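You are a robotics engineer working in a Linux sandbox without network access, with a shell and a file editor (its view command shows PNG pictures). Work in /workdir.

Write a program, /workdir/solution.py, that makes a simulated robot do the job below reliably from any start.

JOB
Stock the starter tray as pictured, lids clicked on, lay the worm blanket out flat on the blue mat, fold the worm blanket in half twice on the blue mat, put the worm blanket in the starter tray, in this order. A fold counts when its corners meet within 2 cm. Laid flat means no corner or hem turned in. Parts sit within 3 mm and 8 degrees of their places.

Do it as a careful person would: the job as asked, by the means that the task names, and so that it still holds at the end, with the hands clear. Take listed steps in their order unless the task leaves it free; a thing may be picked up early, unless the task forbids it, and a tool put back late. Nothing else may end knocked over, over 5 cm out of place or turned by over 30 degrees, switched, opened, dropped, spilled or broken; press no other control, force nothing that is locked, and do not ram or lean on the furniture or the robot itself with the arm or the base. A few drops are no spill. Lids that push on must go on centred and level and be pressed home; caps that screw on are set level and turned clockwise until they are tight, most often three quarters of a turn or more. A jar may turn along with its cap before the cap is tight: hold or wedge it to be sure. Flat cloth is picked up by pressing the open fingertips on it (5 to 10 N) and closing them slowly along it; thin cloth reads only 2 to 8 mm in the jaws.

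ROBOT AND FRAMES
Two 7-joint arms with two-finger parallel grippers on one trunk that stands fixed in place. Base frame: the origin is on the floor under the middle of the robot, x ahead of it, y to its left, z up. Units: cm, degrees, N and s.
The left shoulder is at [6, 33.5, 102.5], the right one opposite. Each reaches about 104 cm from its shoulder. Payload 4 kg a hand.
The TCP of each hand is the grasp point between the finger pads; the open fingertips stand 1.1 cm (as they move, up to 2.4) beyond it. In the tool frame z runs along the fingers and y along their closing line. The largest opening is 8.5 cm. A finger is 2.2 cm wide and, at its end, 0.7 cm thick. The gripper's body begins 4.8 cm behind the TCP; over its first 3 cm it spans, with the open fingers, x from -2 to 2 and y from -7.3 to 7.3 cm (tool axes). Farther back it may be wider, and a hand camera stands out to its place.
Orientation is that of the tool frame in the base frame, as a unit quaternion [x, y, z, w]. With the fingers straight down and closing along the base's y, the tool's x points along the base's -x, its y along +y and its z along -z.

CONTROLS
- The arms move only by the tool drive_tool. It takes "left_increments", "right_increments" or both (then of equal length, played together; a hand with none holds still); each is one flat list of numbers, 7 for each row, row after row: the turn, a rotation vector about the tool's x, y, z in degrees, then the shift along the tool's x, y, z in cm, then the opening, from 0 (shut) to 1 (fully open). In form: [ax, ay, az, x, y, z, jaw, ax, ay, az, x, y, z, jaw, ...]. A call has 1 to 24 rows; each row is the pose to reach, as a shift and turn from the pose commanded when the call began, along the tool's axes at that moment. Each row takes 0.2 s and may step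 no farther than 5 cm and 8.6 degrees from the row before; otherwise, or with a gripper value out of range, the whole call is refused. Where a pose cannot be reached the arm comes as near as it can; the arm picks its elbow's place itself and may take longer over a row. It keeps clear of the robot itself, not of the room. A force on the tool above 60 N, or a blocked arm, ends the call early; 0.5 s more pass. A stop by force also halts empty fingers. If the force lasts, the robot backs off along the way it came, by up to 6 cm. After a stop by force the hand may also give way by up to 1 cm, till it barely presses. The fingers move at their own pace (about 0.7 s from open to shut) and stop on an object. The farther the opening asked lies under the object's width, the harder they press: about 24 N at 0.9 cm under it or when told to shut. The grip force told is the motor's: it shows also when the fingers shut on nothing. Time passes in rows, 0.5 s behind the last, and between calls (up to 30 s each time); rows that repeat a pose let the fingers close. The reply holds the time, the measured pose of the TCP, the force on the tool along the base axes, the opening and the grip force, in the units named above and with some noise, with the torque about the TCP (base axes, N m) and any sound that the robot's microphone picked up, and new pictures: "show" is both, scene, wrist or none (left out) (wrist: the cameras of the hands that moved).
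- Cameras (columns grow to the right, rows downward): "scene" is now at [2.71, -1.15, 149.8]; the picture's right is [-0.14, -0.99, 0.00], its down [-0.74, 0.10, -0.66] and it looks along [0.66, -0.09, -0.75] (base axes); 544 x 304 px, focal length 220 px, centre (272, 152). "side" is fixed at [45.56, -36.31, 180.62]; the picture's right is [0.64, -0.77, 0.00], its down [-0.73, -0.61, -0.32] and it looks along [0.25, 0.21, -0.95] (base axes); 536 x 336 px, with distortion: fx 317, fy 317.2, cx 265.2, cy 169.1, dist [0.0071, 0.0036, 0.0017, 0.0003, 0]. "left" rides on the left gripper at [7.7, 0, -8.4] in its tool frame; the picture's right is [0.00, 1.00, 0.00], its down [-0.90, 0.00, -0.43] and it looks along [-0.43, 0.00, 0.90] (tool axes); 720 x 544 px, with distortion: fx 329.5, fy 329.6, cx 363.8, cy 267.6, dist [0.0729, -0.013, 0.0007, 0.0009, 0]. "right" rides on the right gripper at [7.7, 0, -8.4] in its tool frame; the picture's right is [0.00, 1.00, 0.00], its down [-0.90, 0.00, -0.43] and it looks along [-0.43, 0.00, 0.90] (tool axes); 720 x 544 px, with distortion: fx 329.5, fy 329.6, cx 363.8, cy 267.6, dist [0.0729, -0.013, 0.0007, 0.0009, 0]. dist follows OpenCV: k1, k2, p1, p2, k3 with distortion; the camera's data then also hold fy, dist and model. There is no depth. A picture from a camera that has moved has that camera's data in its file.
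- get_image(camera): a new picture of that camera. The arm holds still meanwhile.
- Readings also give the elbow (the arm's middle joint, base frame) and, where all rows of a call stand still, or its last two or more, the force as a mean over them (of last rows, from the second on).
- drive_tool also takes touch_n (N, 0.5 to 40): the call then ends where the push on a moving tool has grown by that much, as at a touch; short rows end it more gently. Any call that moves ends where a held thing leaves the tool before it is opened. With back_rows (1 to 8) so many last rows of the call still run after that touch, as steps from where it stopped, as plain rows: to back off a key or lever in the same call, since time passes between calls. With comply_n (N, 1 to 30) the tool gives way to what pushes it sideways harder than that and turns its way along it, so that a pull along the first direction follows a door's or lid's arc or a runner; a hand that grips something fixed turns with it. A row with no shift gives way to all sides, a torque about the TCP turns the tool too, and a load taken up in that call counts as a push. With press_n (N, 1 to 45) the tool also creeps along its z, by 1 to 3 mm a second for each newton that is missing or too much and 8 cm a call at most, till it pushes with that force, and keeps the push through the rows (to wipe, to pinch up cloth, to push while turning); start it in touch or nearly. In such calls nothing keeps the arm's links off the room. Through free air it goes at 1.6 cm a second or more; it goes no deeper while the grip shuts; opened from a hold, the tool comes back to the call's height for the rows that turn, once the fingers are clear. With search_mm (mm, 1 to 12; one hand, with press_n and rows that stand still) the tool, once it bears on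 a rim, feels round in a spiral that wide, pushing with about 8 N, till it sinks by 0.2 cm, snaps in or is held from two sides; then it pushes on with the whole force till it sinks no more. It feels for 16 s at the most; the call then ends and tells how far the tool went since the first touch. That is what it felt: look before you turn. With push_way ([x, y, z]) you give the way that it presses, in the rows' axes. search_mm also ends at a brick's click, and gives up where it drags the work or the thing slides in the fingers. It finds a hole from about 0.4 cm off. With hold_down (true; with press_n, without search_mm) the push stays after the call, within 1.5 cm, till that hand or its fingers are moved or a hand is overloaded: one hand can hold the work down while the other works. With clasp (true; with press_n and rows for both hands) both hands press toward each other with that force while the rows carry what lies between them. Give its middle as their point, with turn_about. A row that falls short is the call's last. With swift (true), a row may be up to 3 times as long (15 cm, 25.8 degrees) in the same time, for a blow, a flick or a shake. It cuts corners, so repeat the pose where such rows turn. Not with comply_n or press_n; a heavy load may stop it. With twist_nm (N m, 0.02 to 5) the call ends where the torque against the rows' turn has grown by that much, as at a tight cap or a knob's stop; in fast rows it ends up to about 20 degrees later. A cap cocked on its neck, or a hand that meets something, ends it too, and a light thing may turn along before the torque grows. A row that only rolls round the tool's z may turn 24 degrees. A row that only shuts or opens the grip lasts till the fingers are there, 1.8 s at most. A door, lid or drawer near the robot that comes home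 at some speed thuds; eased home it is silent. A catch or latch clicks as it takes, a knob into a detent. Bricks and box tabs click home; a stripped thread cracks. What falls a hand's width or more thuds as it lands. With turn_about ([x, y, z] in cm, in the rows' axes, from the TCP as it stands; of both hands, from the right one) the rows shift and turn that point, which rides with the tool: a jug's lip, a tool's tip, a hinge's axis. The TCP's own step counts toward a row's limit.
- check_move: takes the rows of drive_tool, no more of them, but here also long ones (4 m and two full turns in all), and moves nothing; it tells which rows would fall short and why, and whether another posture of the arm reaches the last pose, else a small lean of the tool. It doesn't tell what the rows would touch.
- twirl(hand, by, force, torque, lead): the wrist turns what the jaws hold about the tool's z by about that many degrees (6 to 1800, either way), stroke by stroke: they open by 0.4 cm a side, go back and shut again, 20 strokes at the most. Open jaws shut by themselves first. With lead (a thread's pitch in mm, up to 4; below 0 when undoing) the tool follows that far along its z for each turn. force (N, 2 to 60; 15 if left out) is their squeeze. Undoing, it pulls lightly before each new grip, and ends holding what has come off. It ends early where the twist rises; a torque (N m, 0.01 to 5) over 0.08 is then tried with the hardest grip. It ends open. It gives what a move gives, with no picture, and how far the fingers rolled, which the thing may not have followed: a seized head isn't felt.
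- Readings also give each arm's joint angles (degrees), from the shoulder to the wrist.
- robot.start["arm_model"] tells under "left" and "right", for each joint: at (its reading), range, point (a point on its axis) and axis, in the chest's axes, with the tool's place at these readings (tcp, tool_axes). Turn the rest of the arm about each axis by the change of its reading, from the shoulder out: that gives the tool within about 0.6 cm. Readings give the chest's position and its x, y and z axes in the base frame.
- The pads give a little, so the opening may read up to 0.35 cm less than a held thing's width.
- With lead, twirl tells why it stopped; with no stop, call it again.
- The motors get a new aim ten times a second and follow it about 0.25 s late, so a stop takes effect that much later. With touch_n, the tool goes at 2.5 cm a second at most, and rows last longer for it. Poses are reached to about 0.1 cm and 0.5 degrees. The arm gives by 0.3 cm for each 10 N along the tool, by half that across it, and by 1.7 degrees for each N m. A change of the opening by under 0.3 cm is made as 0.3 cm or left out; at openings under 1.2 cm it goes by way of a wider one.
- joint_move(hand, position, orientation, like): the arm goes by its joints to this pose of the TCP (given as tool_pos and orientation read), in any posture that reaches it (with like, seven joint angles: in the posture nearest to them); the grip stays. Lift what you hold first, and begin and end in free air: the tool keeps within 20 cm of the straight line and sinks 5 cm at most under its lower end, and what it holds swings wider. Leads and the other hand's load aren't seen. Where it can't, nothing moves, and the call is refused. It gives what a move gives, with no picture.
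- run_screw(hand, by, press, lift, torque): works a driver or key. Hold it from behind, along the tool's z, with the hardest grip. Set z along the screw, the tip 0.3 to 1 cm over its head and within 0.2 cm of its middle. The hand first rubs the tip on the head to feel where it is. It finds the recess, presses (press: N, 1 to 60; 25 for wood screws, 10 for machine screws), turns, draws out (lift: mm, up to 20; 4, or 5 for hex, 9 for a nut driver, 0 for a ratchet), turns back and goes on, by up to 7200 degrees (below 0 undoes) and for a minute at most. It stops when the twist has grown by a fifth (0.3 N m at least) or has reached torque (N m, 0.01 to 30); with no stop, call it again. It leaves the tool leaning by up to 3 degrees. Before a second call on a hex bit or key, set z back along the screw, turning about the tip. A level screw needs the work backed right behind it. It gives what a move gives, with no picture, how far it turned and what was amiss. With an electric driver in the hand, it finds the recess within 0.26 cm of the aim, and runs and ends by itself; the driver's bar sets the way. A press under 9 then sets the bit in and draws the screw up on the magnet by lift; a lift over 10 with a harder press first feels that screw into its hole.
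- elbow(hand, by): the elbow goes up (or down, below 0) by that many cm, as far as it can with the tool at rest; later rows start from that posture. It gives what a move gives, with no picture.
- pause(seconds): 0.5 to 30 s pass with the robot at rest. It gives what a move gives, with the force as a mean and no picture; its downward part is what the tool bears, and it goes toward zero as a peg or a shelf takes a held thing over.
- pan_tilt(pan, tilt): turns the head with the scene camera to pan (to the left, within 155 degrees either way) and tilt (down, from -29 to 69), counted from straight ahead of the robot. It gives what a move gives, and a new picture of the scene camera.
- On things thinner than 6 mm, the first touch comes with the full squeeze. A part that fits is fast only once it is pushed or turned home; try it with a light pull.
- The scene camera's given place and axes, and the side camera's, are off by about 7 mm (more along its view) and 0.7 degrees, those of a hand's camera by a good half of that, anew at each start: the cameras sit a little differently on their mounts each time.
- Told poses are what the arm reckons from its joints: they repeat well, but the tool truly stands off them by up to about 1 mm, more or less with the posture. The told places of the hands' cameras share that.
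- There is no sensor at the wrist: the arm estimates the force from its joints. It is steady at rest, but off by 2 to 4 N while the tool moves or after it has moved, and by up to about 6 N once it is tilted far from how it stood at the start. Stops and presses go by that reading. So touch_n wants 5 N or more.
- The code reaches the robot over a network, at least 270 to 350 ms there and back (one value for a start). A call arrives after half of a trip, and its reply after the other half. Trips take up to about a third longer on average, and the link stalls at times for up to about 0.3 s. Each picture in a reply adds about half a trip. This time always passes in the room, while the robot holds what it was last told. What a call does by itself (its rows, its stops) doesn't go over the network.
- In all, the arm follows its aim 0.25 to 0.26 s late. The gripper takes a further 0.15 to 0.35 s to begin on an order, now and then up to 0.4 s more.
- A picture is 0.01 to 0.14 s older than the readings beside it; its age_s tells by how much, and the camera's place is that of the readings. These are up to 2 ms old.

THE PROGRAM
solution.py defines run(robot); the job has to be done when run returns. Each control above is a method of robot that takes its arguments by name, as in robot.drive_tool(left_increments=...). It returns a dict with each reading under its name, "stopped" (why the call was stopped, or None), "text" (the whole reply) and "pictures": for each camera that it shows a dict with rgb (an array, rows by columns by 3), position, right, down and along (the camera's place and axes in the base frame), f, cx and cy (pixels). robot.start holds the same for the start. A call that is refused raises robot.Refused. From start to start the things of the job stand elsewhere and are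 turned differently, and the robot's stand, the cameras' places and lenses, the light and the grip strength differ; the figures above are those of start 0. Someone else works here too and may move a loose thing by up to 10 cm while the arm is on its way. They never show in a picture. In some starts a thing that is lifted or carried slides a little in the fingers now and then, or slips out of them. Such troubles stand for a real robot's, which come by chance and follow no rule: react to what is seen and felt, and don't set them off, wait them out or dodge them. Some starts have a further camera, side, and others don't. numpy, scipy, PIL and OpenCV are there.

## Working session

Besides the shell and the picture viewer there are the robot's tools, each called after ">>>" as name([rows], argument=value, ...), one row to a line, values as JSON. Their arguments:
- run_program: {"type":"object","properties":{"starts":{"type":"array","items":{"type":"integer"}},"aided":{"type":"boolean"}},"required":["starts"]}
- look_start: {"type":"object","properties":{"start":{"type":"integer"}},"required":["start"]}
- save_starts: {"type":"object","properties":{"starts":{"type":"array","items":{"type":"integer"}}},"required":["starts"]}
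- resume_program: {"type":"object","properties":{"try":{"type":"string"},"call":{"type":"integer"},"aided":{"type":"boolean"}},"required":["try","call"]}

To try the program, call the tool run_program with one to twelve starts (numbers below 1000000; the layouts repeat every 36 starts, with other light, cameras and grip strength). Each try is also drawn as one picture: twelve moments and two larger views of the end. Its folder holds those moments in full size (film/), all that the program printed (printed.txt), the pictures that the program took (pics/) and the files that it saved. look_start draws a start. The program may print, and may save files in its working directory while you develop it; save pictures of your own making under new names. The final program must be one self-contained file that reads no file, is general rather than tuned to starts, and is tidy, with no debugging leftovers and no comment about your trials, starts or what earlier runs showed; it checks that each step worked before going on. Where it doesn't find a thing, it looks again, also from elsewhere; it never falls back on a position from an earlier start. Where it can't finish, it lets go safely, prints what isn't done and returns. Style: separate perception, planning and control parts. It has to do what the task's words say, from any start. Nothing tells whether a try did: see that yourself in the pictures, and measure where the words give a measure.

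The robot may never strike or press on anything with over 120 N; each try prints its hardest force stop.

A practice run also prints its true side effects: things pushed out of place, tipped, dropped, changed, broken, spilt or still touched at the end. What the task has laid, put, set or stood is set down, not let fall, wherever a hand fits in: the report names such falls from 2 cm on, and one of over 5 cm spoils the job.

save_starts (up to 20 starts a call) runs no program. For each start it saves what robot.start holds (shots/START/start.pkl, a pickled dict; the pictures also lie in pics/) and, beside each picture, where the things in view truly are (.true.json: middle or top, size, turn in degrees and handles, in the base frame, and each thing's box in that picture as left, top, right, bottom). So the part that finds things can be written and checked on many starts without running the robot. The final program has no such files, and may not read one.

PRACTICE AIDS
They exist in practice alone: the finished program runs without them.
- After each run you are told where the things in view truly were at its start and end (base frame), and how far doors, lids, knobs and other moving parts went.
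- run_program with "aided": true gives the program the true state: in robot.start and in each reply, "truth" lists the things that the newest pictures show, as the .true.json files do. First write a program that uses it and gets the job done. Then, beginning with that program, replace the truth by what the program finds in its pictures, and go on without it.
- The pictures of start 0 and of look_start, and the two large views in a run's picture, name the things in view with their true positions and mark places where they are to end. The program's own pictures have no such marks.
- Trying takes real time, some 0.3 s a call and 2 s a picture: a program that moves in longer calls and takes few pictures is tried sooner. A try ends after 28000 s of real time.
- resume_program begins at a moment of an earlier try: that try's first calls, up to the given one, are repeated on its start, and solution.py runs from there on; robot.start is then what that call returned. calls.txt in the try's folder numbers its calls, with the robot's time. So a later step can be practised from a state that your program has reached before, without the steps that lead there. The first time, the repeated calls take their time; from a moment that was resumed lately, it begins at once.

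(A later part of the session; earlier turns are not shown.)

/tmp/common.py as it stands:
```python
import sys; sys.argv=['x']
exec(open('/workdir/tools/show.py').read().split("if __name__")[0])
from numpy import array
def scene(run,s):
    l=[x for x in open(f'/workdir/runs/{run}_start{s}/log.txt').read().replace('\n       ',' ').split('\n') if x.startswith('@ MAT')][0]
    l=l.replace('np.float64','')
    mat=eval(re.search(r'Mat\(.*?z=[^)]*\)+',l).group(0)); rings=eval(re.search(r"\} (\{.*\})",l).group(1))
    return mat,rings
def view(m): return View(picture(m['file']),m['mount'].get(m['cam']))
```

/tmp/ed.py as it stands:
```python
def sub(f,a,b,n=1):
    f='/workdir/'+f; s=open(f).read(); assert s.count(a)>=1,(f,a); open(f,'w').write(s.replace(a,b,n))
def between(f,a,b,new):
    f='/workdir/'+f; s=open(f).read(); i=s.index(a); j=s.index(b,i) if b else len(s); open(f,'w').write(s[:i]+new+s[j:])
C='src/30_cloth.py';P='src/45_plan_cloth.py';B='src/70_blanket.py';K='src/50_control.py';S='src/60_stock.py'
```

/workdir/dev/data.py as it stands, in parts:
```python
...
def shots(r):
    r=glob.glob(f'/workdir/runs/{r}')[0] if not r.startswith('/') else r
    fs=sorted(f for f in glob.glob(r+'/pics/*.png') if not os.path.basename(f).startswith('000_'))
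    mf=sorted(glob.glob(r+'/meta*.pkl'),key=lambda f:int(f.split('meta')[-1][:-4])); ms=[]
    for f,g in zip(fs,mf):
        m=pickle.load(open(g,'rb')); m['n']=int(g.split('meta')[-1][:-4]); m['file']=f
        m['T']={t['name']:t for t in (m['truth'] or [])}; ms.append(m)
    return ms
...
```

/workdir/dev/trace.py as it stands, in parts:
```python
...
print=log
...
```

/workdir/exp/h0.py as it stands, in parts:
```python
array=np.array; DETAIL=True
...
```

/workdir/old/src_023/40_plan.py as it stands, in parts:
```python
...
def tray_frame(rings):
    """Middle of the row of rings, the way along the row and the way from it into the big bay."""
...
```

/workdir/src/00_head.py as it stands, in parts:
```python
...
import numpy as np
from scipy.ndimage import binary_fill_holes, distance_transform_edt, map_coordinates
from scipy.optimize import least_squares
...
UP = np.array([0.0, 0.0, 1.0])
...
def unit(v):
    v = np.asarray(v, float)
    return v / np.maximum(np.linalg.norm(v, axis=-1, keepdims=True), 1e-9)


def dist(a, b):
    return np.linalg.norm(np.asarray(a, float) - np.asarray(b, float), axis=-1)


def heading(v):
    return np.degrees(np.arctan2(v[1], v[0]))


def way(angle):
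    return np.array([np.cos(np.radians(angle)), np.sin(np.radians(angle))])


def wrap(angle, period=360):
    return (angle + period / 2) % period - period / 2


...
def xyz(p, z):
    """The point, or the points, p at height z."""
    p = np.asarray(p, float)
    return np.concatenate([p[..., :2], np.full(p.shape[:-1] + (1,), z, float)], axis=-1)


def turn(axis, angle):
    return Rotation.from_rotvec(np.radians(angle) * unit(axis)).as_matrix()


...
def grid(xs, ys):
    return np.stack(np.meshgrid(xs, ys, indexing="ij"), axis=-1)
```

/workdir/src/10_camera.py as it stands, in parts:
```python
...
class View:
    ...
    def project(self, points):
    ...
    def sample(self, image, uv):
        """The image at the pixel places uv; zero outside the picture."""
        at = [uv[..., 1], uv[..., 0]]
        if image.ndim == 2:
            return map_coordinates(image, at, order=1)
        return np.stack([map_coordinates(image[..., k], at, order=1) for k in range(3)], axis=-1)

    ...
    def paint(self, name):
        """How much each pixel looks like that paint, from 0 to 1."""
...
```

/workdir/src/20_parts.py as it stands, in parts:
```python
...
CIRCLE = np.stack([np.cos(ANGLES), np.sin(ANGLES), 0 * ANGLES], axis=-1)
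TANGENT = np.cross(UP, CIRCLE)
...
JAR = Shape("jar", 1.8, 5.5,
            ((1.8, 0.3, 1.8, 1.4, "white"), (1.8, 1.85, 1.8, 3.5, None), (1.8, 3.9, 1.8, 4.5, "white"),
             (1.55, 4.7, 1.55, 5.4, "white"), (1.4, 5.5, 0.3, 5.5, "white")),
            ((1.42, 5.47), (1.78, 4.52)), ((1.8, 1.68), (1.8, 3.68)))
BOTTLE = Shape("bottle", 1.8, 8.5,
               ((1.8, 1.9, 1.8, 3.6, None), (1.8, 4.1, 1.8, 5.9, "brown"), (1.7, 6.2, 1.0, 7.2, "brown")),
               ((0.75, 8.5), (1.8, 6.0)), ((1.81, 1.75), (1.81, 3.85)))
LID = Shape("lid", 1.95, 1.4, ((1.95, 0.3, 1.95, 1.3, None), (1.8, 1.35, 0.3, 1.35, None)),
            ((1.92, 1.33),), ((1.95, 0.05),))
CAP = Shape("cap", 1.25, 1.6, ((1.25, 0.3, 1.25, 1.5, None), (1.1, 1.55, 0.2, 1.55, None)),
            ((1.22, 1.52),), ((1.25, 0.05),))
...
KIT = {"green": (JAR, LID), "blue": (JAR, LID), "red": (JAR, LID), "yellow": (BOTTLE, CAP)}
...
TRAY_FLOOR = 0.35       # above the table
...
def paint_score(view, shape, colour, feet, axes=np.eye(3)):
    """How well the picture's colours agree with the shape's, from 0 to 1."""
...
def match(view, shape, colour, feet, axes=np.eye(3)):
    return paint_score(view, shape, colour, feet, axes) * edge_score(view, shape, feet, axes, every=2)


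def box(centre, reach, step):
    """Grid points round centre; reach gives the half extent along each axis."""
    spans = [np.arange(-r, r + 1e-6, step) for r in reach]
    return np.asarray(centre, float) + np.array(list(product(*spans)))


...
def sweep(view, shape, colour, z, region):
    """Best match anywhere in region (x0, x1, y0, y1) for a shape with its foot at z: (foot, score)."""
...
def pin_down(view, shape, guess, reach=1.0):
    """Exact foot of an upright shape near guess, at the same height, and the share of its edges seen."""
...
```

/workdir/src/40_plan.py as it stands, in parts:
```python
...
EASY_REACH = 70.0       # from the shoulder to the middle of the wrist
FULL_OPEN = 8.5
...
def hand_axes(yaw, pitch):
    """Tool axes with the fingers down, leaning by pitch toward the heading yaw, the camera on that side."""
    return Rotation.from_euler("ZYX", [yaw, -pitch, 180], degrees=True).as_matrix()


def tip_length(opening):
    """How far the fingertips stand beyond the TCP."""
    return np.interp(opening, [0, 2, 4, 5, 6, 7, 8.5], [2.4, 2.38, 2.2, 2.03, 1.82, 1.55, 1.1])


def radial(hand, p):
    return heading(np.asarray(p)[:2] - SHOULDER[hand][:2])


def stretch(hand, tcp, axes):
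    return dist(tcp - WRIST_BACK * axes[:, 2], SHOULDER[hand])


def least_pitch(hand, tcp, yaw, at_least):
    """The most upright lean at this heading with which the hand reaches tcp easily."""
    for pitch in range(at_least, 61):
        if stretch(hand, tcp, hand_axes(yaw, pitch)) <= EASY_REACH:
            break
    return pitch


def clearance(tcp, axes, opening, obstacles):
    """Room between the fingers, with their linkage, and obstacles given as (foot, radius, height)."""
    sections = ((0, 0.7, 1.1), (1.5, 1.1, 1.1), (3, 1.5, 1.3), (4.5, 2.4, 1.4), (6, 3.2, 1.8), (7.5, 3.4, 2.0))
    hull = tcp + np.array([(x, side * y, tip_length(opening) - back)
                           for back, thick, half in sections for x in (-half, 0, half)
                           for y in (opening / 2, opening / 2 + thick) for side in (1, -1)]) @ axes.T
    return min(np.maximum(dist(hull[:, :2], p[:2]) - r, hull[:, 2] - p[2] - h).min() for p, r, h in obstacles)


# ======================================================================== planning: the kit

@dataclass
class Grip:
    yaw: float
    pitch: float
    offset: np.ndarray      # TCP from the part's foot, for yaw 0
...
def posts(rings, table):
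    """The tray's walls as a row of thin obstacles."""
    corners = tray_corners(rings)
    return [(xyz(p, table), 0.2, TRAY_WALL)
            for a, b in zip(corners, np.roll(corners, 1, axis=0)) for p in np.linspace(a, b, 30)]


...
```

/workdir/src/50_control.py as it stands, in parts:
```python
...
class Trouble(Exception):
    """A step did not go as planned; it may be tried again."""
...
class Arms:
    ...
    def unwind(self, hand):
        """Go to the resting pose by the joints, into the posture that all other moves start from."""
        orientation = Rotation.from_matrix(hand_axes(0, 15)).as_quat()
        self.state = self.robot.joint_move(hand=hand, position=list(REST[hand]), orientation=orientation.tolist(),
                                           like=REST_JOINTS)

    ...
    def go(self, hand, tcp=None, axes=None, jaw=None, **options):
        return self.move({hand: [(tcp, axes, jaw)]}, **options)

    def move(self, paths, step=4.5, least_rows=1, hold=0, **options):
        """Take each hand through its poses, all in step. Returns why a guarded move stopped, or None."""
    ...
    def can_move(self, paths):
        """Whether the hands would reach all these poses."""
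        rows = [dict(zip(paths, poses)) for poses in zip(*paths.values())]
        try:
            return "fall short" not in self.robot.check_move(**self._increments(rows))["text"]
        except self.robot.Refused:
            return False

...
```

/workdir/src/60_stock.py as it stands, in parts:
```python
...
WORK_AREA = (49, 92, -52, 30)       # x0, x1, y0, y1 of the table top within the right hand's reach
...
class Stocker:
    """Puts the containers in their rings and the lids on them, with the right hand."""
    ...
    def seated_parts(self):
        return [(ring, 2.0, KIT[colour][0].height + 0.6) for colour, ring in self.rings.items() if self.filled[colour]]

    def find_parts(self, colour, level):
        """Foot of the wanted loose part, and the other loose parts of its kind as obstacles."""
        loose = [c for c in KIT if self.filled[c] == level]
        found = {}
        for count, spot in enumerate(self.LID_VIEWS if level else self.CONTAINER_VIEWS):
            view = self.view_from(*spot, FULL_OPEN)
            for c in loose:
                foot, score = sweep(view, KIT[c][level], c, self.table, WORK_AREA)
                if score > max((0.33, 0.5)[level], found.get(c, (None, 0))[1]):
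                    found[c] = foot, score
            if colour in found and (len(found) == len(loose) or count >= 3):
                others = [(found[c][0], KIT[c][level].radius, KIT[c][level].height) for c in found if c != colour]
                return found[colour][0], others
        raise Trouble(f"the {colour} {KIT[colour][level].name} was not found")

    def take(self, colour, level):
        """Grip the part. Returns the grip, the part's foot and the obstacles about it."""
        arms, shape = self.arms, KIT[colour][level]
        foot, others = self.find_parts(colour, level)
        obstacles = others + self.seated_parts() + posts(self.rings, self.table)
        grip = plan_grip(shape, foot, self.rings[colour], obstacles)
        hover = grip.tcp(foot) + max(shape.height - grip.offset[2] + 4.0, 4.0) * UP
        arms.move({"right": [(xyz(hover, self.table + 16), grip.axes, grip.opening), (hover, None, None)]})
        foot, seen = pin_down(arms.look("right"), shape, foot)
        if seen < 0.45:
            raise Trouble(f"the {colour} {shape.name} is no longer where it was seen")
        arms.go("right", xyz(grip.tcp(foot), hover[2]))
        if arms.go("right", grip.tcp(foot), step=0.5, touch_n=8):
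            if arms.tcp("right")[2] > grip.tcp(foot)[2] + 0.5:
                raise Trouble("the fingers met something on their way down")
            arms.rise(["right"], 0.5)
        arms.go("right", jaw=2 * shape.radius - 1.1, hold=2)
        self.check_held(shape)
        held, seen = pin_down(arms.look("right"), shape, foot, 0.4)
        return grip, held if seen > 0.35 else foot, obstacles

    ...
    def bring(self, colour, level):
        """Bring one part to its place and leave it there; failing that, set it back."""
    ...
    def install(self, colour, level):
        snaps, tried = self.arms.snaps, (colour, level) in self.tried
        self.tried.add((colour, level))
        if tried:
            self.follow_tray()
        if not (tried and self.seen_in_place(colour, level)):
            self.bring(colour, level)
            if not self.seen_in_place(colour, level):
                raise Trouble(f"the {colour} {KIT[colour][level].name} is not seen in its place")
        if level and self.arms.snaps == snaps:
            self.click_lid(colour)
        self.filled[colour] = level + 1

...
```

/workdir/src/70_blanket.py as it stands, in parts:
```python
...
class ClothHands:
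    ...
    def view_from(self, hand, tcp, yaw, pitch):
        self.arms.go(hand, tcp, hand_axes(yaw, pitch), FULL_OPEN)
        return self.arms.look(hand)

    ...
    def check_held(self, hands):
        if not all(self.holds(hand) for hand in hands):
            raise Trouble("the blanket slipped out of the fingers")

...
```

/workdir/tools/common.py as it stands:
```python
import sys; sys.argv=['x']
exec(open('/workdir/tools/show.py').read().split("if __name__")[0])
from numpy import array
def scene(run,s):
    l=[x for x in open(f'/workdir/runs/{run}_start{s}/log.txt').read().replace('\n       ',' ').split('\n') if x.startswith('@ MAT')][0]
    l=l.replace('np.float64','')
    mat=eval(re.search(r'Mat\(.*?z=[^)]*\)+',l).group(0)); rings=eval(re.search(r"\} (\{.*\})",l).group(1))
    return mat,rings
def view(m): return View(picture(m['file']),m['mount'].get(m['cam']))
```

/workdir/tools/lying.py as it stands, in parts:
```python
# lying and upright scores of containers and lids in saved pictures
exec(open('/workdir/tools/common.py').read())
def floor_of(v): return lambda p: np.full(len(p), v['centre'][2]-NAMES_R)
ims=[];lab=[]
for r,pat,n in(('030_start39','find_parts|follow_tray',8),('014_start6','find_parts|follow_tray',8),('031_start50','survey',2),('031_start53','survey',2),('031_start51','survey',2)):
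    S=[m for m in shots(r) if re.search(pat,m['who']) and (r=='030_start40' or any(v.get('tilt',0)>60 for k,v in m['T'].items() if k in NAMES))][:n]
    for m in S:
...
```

```bash
cd /workdir; cat > src/25_fallen.py <<'E'

# ======================================================================== perception: parts that have fallen over


@dataclass
class Part:
    """A loose part as it lies; top is the way from its foot to its top."""
    shape: Shape
    middle: np.ndarray
    top: np.ndarray
    score: float

    @property
    def lying(self):
        return abs(self.top[2]) < 0.5

    def half_height(self, lying):
        return self.shape.radius if lying else self.shape.height / 2

    def obstacle(self):
        half = self.half_height(self.lying)
        return self.middle - half * UP, max(self.shape.radius, self.lying * self.shape.height / 2), 2 * half


def lying_match(view, shape, colour, middles, angle):
    """How well the picture agrees with the shape on its side, with its top toward the heading angle."""
    top = xyz(way(angle), 0)
    axes = np.array([UP, np.cross(top, UP), top]).T
    feet = (middles - shape.height / 2 * top)[:, None]
    spokes, tangents = CIRCLE[::2] @ axes.T, TANGENT[::2] @ axes.T
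    sight = unit(view.place - middles)[:, None]
    beside, double = unit(np.cross(top, sight)), np.full((len(middles), 1), 2)
    circles = [(shape.radius, 0, -top), (*shape.rims[0], top)] + [(r, z, 0 * top) for r, z in shape.bands if z > 1]
    edges = [(feet + r * spokes + z * top, tangents, ((sight * spokes).sum(axis=-1) > 0.2) | (sight @ face > 0.1))
             for r, z, face in circles]
    edges += [(feet + side * (r0 + t * (r1 - r0)) * beside + (z0 + t * (z1 - z0)) * top, top, double)
              for r0, z0, r1, z1, _ in shape.faces if z1 > z0 for t in (0.1, 0.5, 0.9) for side in (1, -1)]
    hit = total = 0
    for points, along, weight in edges:
        uv = view.project(points)
        contrast = view.contrast(uv, unit((view.project(points + 0.05 * along) - uv)[..., ::-1] * [1, -1]))
        hit, total = hit + (contrast / (contrast + 0.06) * weight).sum(axis=-1), total + weight.sum(axis=-1)
    return paint_score(view, shape, colour, feet[:, 0], axes) * hit / total


def best_lying(views, shape, colour, options):
    """The best of (middles, heading of the top) as a part, or None."""
    def part(middles, angle):
        scores = np.mean([lying_match(view, shape, colour, middles, angle) for view in views], axis=0)
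        return Part(shape, middles[scores.argmax()], xyz(way(angle), 0), scores.max())

    return max((part(*option) for option in options if len(option[0])), key=lambda part: part.score, default=None)


def sweep_lying(views, shape, colour, floor, region):
    """Best match anywhere in region for a shape on its side, or None; floor gives the height under places."""
    def painted(points):
        nearest = points + shape.radius * unit(views[0].place - points)
        return views[0].sample(views[0].paint(colour), views[0].project(nearest)) > 0.4

    places = grid(np.arange(*region[:2], 0.35), np.arange(*region[2:], 0.35)).reshape(-1, 2)
    labels = np.c_[places, floor(places) + shape.radius]
    labels, options = labels[painted(labels)], []
    to_middle = next(shape.height - z0 - z1 for _, z0, _, z1, paint in shape.faces if paint is None) / 2
    for angle in range(0, 360, 20):
        top = xyz(way(angle), 0)
        ending = ~(painted(labels + 1.6 * top) & painted(labels - 1.6 * top))
        options.append((labels[ending] + to_middle * top, angle))
    part = best_lying(views, shape, colour, options)
    for reach, step, spin in ((0.4, 0.2, 8), (0.16, 0.08, 2.5)) if part else ():
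        angles = heading(part.top) + spin * np.arange(-2, 3)
        part = best_lying(views, shape, colour, [(box(part.middle, (reach, reach, 0), step), a) for a in angles])
    return part


def sweep_part(view, shape, colour, floor, region):
    """Best match anywhere in region for a shape that stands or lies, or None."""
    z = float(floor(view.place[:2]))
    foot, score = sweep(view, shape, colour, z, region)
    parts = [Part(shape, foot + shape.height / 2 * UP, UP, score + 0.1)] if score else []
    parts += [sweep_lying([view], shape, colour, floor, region)] if score < 0.7 else []
    return max(filter(None, parts), key=lambda part: part.score, default=None)


def ribbing(view, jar):
    """How uneven the shade is toward the top of a lying jar; its neck is ribbed and its foot is plain."""
    facing = unit(np.cross(jar.top, np.cross(view.place - jar.middle, jar.top)))
    spokes = np.array([turn(jar.top, angle) @ facing for angle in range(-30, 31, 10)])
    lines = jar.middle + 1.7 * spokes[:, None] + np.arange(1.4, 2.3, 0.05)[:, None] * jar.top
    return view.sample(view.grey, view.project(lines)).mean(axis=0).std()


def shows_inside(view, shape, foot):
    """Whether a lid or cap lies open side up: then it is darker inside its rim than on it."""
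    rim, inside = (view.sample(view.grey, view.project(foot + (shape.radius - inset) * CIRCLE + shape.rims[0][1] * UP))
                   for inset in (0.2, 0.55))
    return np.mean(rim - inside) > 0.2


def study_part(views, colour, part, floor):
    """How the part really lies, from close views of it; None if they don't show it."""
    shape, region = part.shape, np.repeat(part.middle[:2], 2) + [-3, 3, -3, 3]
    lying = sweep_lying(views, shape, colour, floor, region)
    foot, _ = sweep(views[0], shape, colour, float(floor(part.middle[:2])), region)
    if foot is not None:
        foot = pin_down(views[0], shape, foot, 0.3)[0]
        score = np.mean([match(view, shape, colour, foot) for view in views])
        if score > max(0.3, lying.score - 0.05 if lying else 0):
            flipped = shape in (LID, CAP) and shows_inside(views[0], shape, foot)
            return Part(shape, foot + shape.height / 2 * UP, -UP if flipped else UP, score)
    if lying is None or lying.score < 0.35:
        return None
    ways = [lying, replace(lying, top=-lying.top)]
    if shape is JAR:
        return max(ways, key=lambda jar: sum(ribbing(view, jar) for view in views))
    return lying if shape is BOTTLE else max(ways, key=lambda lid: lid.top[:2] @ way(radial("right", lid.middle)))


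def bare_ground(views, places, z):
    """At which places some view shows the bare table, the bare mat, and the blanket."""
    def shown(test):
        return np.any([view.sample(test(view).astype(float), view.project(xyz(places, z))) > 0.5 for view in views], 0)

    table, mat = shown(lambda view: view.paint("white") * (view.hsv[..., 2] > 0.4)), shown(lambda view: view.paint("blue"))
    return table, mat, shown(lambda view: view.paint("brown")) & ~table & ~mat
E
python - <<'E'
exec(open('/tmp/ed.py').read())
L='src/40_plan.py'
between(L,'def clearance','\n\n# ======================================================================== planning: the kit','''def clearance(tcp, axes, opening, obstacles):
    """Room between the hand, with its linkage and camera, and obstacles given as (foot, radius, height)."""
    sections = ((0, 0.7, 1.1), (1.5, 1.1, 1.1), (3, 1.5, 1.3), (4.5, 2.4, 1.4), (6, 3.2, 1.8), (7.5, 3.4, 2.0))
    fingers = [(x, side * y, tip_length(opening) - back) for back, thick, half in sections for x in (-half, 0, half)
               for y in (opening / 2, opening / 2 + thick) for side in (1, -1)]
    body = list(product((-3.8, 3.8), (-3, 0, 3), range(-9, -20, -3))) + list(product((6, 9), (-5, 0, 5), [-7]))
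    hull = tcp + np.array(fingers + body)[:, None] @ axes.T
    feet, radii, heights = map(np.array, zip(*obstacles))
    return np.maximum(dist(hull[..., :2], feet[:, :2]) - radii, hull[..., 2] - feet[:, 2] - heights).min()
''')
open('/workdir/'+L,'a').write('''

def paired_grips(part, pitches, lying_after):
    """One hold on the part at two pitches, with the fingertips clear of the ground at both; they count from its middle."""
    tips = tip_length(2 * part.shape.radius)
    middles = grid(np.arange(-1.5, 1.5, 0.1), np.arange(-1, 1, 0.1)).reshape(-1, 2) @ np.eye(3)[::2] + tips * UP
    cost = dist(middles, (tips - 1) * UP)
    for pitch, lying in zip(pitches, (part.lying, lying_after)):
        lowest = (tips * UP - middles) @ hand_axes(0, pitch)[2] - 1.1 * abs(np.sin(np.radians(pitch)))
        cost += 20 * np.maximum(0.3 - part.half_height(lying) - lowest, 0)
    return [Grip(0, pitch, -hand_axes(0, pitch) @ middles[cost.argmin()], 2 * part.shape.radius + 1.4)
            for pitch in pitches]


def plan_righting(part, spots, obstacles):
    """Ways to bring a fallen part nearer to standing, the best first, each as (grip, other grip, new middle).

    A quarter turn of the hand raises what points ahead, and lays ahead what points down. Where there
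    is no room for that, the part is first carried to a free spot.
    """
    def strain(grip, middle):
        tcp, off = grip.tcp(middle), abs(wrap(grip.yaw - radial("right", middle)))
        room = clearance(tcp, grip.axes, grip.opening, obstacles)
        beyond = max(abs(stretch("right", tcp, grip.axes) - 52) - (EASY_REACH - 52), 0)
        return 15 * max(0.3 - room, 0) - min(room, 2) + 5 * beyond + 0.01 * off + max(off - 105, 0)

    def aimed(grip, yaw, at):
        return replace(grip, yaw=radial("right", at) + wrap(yaw - radial("right", at)))

    plans = []
    for yaw in heading(part.top) + np.array([0, 180]) if part.lying else range(-90, 120, 30):
        backward = part.lying and part.top[:2] @ way(yaw) < 0
        pitch = least_pitch("right", part.middle + 8 * UP, yaw, 0)
        for pitches, lying in [((pitch, pitch), part.lying)] + [(TIPPED, not part.lying)] * (not backward):
            first, second = paired_grips(part, pitches, lying)
            first = aimed(first, yaw, part.middle)
            after = replace(part, top=UP * (not lying))
            onward = paired_grips(after, TIPPED, not lying)[:not (part.lying and not lying)]
            cost = strain(first, part.middle) + 8 * (pitches != TIPPED)
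            for spot, aside in product(spots, (-90, -45, 0, 45, 90)):
                middle = spot + part.half_height(lying) * UP
                last = aimed(second, radial("right", spot) + aside, spot)
                strains = [strain(last, middle)] + [strain(replace(grip, yaw=last.yaw + 180 * backward), middle)
                                                    for grip in onward]
                plans.append((cost + max(strains) + 0.02 * dist(middle, part.middle), first, last, middle))
    return [plan[1:] for plan in sorted(plans, key=lambda plan: plan[0]) if plan[0] < 20]
''')
sub(L,'''# ======================================================================== planning: the kit

''','''# ======================================================================== planning: the kit

TIPPED = (-20, 70)      # the hand's pitch before and after a quarter turn


''')
sub(S,'''    def find_parts(self, colour, level):''','''    def floor(self, places):
        """Height of what a loose part rests on at these places."""
        middle, along, inward = tray_frame(self.rings)
        inside = (np.abs((places - middle - 13.3 * inward) @ np.array([along, inward]).T) < (10.75, 16.5)).all(axis=-1)
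        return self.table + TRAY_FLOOR * inside

    def find_parts(self, colour, level):''')
sub(S,"                return found[colour][0], others","                return xyz(found[colour][0], self.floor(found[colour][0][:2])), others")
sub(S,'''    def take(self, colour, level):
''','''    def survey_loose(self, colour, level):
        """The part however it lies, or None; also the free spots near the table's front, and the obstacles."""
        views = [self.view_from(*spot, FULL_OPEN) for spot in self.LID_VIEWS[:6]]
        parts = {}
        for view, c, k in product(views, KIT, (0, 1)):
            if k >= self.filled[c] and ((c, k) not in parts or parts[c, k].score < 0.75):
                part = sweep_part(view, KIT[c][k], c, self.floor, WORK_AREA)
                if part and part.score > (parts[c, k].score if (c, k) in parts else 0.4):
                    parts[c, k] = part
        wanted = parts.pop((colour, level), None)
        places = grid(np.arange(WORK_AREA[0], 68.0), np.arange(WORK_AREA[2], 20.0))
        table, mat, blanket = bare_ground(views, places, self.table)
        obstacles = ([part.obstacle() for part in parts.values()] + self.seated_parts() + posts(self.rings, self.table)
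                     + [(xyz(p, self.table), 1, 7) for p in places[blanket & (self.floor(places) == self.table)][::2]])
        bare = table | mat & (colour != "blue" or not level)
        spots = xyz(places[::2, ::2][binary_erosion(bare, np.ones((7, 7)))[::2, ::2]], self.table)
        return wanted, [spot for spot in spots if all(dist(spot[:2], p[:2]) > r + 4 for p, r, _ in obstacles)], obstacles

    def study(self, colour, part):
        """Look at the part from close by, from above and toward either end."""
        along = part.top if part.lying else np.array([0, 1, 0])
        return study_part([self.view_from(part.middle + [-4, 0, 10] + 7 * k * along, 0, 25) for k in (0, 1, -1)],
                          colour, part, self.floor)

    def shift_part(self, part, first, last, middle):
        """Take the part by the first grip and set it down at middle by the last one."""
        arms, high = self.arms, self.table + 16
        start, end = first.tcp(part.middle), last.tcp(middle)
        arms.move({"right": [(xyz(start, high), first.axes, first.opening), (start + 2 * UP, None, None)]})
        arms.go("right", start, step=0.5, touch_n=8)
        arms.go("right", jaw=2 * part.shape.radius - 1.1, hold=2)
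        self.check_held(part.shape)
        arms.move({"right": [(xyz(start, high), None, None),
                             (xyz((start + end) / 2, high), hand_axes((first.yaw + last.yaw) / 2, 20), None),
                             (xyz(end, high), last.axes, None), (end + 1.5 * UP, None, None)]}, step=2.5, hold=1)
        arms.go("right", end - 0.3 * UP, step=0.3, touch_n=6)
        arms.go("right", jaw=last.opening, least_rows=3, hold=3)
        arms.move({"right": [(xyz(end, high), None, None), (xyz(end, high + 8), hand_axes(0, 15), None)]}, step=3)
        arms.unwind("right")

    def stand_up(self, colour, level):
        """Put a part that has fallen over back on its foot."""
        part, spots, obstacles = self.survey_loose(colour, level)
        for _ in range(5):
            part = part and self.study(colour, part)
            if part is None or part.top[2] > 0.5:
                return
            plans = (plan for plan in plan_righting(part, spots, obstacles)[:12] if self.arms.can_move({"right": [
                (grip.tcp(at), grip.axes, grip.opening) for grip, at in zip(plan, (part.middle, plan[2]))]}))
            first, last, middle = next(plans, (None, None, None))
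            if first is None:
                raise Trouble(f"the {colour} {part.shape.name} has fallen where the fingers cannot take it")
            self.shift_part(part, first, last, middle)
            part, spots = replace(part, middle=middle, top=last.axes @ first.axes.T @ part.top), spots + [
                xyz(middle, self.table)]

    def take(self, colour, level):
''')
sub(S,'''            self.bring(colour, level)
            if not self.seen''','''            if tried:
                self.stand_up(colour, level)
            self.bring(colour, level)
            if not self.seen''')
sub('src/00_head.py','import binary_fill_holes','import binary_erosion, binary_fill_holes')
E
cat > /tmp/a.py <<'E'
exec(open('/workdir/tools/common.py').read())
class A: pass
for r,n0,colour,level in(('030_start39',34,'green',0),('030_start40',14,'blue',0)):
    mat,rings=scene(*r.split('_start'))
    S=[m for m in shots(r) if m['who'].startswith('find_parts') and m['n']>=n0][:6]; it=iter(S)
    st=Stocker(None); st.rings=rings; st.table=rings['red'][2]-0.35; st.view_from=lambda *a:view(next(it))
    t=time.time(); part,spots,obs=st.survey_loose(colour,level); print(part,len(spots),len(obs),time.time()-t)
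    print([np.round(o[0][:2],1).tolist()+[o[1]] for o in obs[:7]]); print({k:v['centre'][:2] for k,v in S[0]['T'].items() if k in NAMES}); print(np.array(spots)[:,:2].astype(int).tolist())
    for p in (part,replace(part,top=-part.top),replace(part,top=-UP,shape=LID,middle=xyz(part.middle,74.7)),Part(BOTTLE,np.array([57,-18,75.8]),np.array([1,0,0.]),1),Part(BOTTLE,np.array([57,-18,75.8]),np.array([-1,0,0.]),1),Part(LID,np.array([57,-18,74.7]),-UP,1),Part(CAP,np.array([57,-18,75.25]),np.array([0,1,0.]),1)):
        if p.top[2]>0.5: continue
        t=time.time(); P=plan_righting(p,spots,obs); print(p.shape.name,p.middle,p.top,len(P),'%.1fs'%(time.time()-t),P[:1])
E
python /tmp/a.py
```

```text
Part(shape=Shape(name='jar', radius=1.8, height=5.5, faces=((1.8, 0.3, 1.8, 1.4, 'white'), (1.8, 1.85, 1.8, 3.5, None), (1.8, 3.9, 1.8, 4.5, 'white'), (1.55, 4.7, 1.55, 5.4, 'white'), (1.4, 5.5, 0.3, 5.5, 'white')), rims=((1.42, 5.47), (1.78, 4.52)), bands=((1.8, 1.68), (1.8, 3.68))), middle=array([ 79.94, -24.63,  76.08]), top=array([-0.17,  0.98,  0.  ]), score=np.float64(0.680634961419946)) 62 166 39.36897397041321
[[55.8, -30.8, 1.95], [55.2, -37.8, 1.95], [61.1, -38.8, 1.8], [55.2, -18.1, 1.95], [59.8, -46.2, 1.8], [52.2, -12.2, 1.25], [62.5, -29.9, 1.8]]
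{'green feed jar': [79.9, -24.6], 'blue grit jar': [62.4, -29.8], 'red lime jar': [61.0, -38.6], 'worm tea bottle': [59.6, -46.3], 'green jar lid': [55.5, -30.8], 'blue jar lid': [54.8, -37.8], 'red jar lid': [55.0, -17.9], 'yellow bottle cap': [52.2, -12.2]}
[[55, -6], [55, -4], [55, -2], [55, 0], [55, 2], [55, 4], [55, 6], [55, 8], [55, 10], [55, 12], [55, 14], [55, 16], [57, -24], [57, -10], [57, -8], [57, -6], [57, -4], [57, -2], [57, 0], [57, 2], [57, 4], [57, 6], [57, 8], [57, 10], [57, 12], [57, 14], [57, 16], [59, -24], [59, -12], [59, -10], [59, -8], [59, -6], [59, -4], [59, 6], [59, 8], [59, 10], [59, 12], [59, 14], [59, 16], [61, -24], [61, -22], [61, -20], [61, -16], [61, -14], [61, -12], [61, -10], [61, -8], [61, -6], [61, -4], [61, 14], [61, 16], [63, -24], [63, -22], [63, -20], [63, -18], [63, -16], [63, -14], [63, -12], [63, -10], [63, -8], [63, -6], [63, 16]]
jar [ 79.94 -24.63  76.08] [-0.17  0.98  0.  ] 0 2.0s []
jar [ 79.94 -24.63  76.08] [ 0.17 -0.98 -0.  ] 0 1.8s []
lid [ 79.94 -24.63  74.7 ] [-0. -0. -1.] 1029 10.3s [(Grip(yaw=np.float64(-1.2434497875801753e-14), pitch=10, offset=array([-0.35,  0.  ,  1.98]), opening=5.3), Grip(yaw=np.float64(17.650124219930124), pitch=10, offset=array([-0.35,  0.  ,  1.98]), opening=5.3), array([ 61.  , -16.  ,  74.63]))]
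bottle [ 57.  -18.   75.8] [1. 0. 0.] 451 2.1s [(Grip(yaw=np.float64(-1.0658141036401503e-14), pitch=-20, offset=array([0.42, 0.  , 1.16]), opening=5.0), Grip(yaw=np.float64(25.755270760167097), pitch=70, offset=array([-1.16,  0.  ,  0.42]), opening=5.0), array([63.  , -6.  , 78.18]))]
bottle [ 57.  -18.   75.8] [-1.  0.  0.] 104 1.8s [(Grip(yaw=np.float64(1.7763568394002505e-14), pitch=0, offset=array([-0.  ,  0.  ,  1.24]), opening=5.0), Grip(yaw=np.float64(114.87415391412765), pitch=0, offset=array([-0.  ,  0.  ,  1.24]), opening=5.0), array([61.  , -8.  , 75.73]))]
lid [ 57.  -18.   74.7] [-0. -0. -1.] 900 11.3s [(Grip(yaw=np.float64(-1.0658141036401503e-14), pitch=-20, offset=array([0.22, 0.  , 2.06]), opening=5.3), Grip(yaw=np.float64(-15.697792517861323), pitch=70, offset=array([-2.06,  0.  ,  0.22]), opening=5.3), array([55.  , -6.  , 75.88]))]
cap [ 57.   -18.    75.25] [0. 1. 0.] 104 1.7s [(Grip(yaw=np.float64(90.00000000000001), pitch=-20, offset=array([1.35, 0.  , 1.67]), opening=3.9), Grip(yaw=np.float64(33.299420537184176), pitch=70, offset=array([-1.67,  0.  ,  1.35]), opening=3.9), array([57.  ,  0.  , 74.73]))]
Part(shape=Shape(name='jar', radius=1.8, height=5.5, faces=((1.8, 0.3, 1.8, 1.4, 'white'), (1.8, 1.85, 1.8, 3.5, None), (1.8, 3.9, 1.8, 4.5, 'white'), (1.55, 4.7, 1.55, 5.4, 'white'), (1.4, 5.5, 0.3, 5.5, 'white')), rims=((1.42, 5.47), (1.78, 4.52)), bands=((1.8, 1.68), (1.8, 3.68))), middle=array([ 62.8 , -27.25,  77.1 ]), top=array([0., 0., 1.]), score=np.float64(0.701444271597399)) 35 145 31.82164478302002
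[[57.6, -19.2, 1.8], [55.4, -26.5, 1.95], [54.4, -37.1, 1.95], [63.8, -33.0, 1.8], [62.0, -1.1, 1.95], [60.6, -38.6, 1.8], [56.5, -43.6, 1.25]]
{'green feed jar': [57.4, -19.1], 'blue grit jar': [62.6, -27.2], 'red lime jar': [63.6, -33.0], 'worm tea bottle': [60.3, -38.9], 'green jar lid': [55.0, -26.6], 'blue jar lid': [53.9, -37.4], 'red jar lid': [61.7, -1.0], 'yellow bottle cap': [56.3, -43.7]}
[[55, -6], [55, -4], [55, 2], [55, 4], [55, 6], [57, -12], [57, -10], [57, -8], [57, -6], [57, 6], [59, -12], [59, -10], [59, -8], [59, 8], [59, 10], [59, 12], [61, -48], [61, -24], [61, -14], [61, -12], [61, -10], [61, -8], [61, 8], [61, 10], [61, 12], [63, -48], [63, -46], [63, -44], [63, -24], [63, -22], [63, -16], [63, -14], [63, -12], [63, -10], [63, -8]]
jar [ 62.8  -27.25  77.1 ] [-0. -0. -1.] 1642 5.4s [(Grip(yaw=np.float64(29.999999999999986), pitch=-20, offset=array([0.42, 0.  , 1.16]), opening=5.0), Grip(yaw=np.float64(30.727486615599666), pitch=70, offset=array([-1.16,  0.  ,  0.42]), opening=5.0), array([ 63. , -48. ,  75.8]))]
lid [ 62.8  -27.25  74.7 ] [-0. -0. -1.] 1110 5.7s [(Grip(yaw=np.float64(59.999999999999986), pitch=-20, offset=array([0.22, 0.  , 2.06]), opening=5.3), Grip(yaw=np.float64(30.727486615599666), pitch=70, offset=array([-2.06,  0.  ,  0.22]), opening=5.3), array([ 63.  , -48.  ,  75.95]))]
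bottle [ 57.  -18.   75.8] [1. 0. 0.] 154 1.2s [(Grip(yaw=np.float64(-1.0658141036401503e-14), pitch=-20, offset=array([0.42, 0.  , 1.16]), opening=5.0), Grip(yaw=np.float64(-22.141238120134346), pitch=70, offset=array([-1.16,  0.  ,  0.42]), opening=5.0), array([ 57.  , -12.  ,  78.25]))]
bottle [ 57.  -18.   75.8] [-1.  0.  0.] 37 1.3s [(Grip(yaw=np.float64(1.7763568394002505e-14), pitch=0, offset=array([-0.  ,  0.  ,  1.24]), opening=5.0), Grip(yaw=np.float64(114.10223450116115), pitch=0, offset=array([-0.  ,  0.  ,  1.24]), opening=5.0), array([63. , -8. , 75.8]))]
lid [ 57.  -18.   74.7] [-0. -0. -1.] 1113 7.0s [(Grip(yaw=np.float64(-60.0), pitch=-20, offset=array([0.22, 0.  , 2.06]), opening=5.3), Grip(yaw=np.float64(-23.649019752346405), pitch=70, offset=array([-2.06,  0.  ,  0.22]), opening=5.3), array([ 61.  , -12.  ,  75.95]))]
cap [ 57.   -18.    75.25] [0. 1. 0.] 80 1.0s [(Grip(yaw=np.float64(90.00000000000001), pitch=-20, offset=array([1.35, 0.  , 1.67]), opening=3.9), Grip(yaw=np.float64(-22.141238120134346), pitch=70, offset=array([-1.67,  0.  ,  1.35]), opening=3.9), array([ 57. , -12. ,  74.8]))]
```

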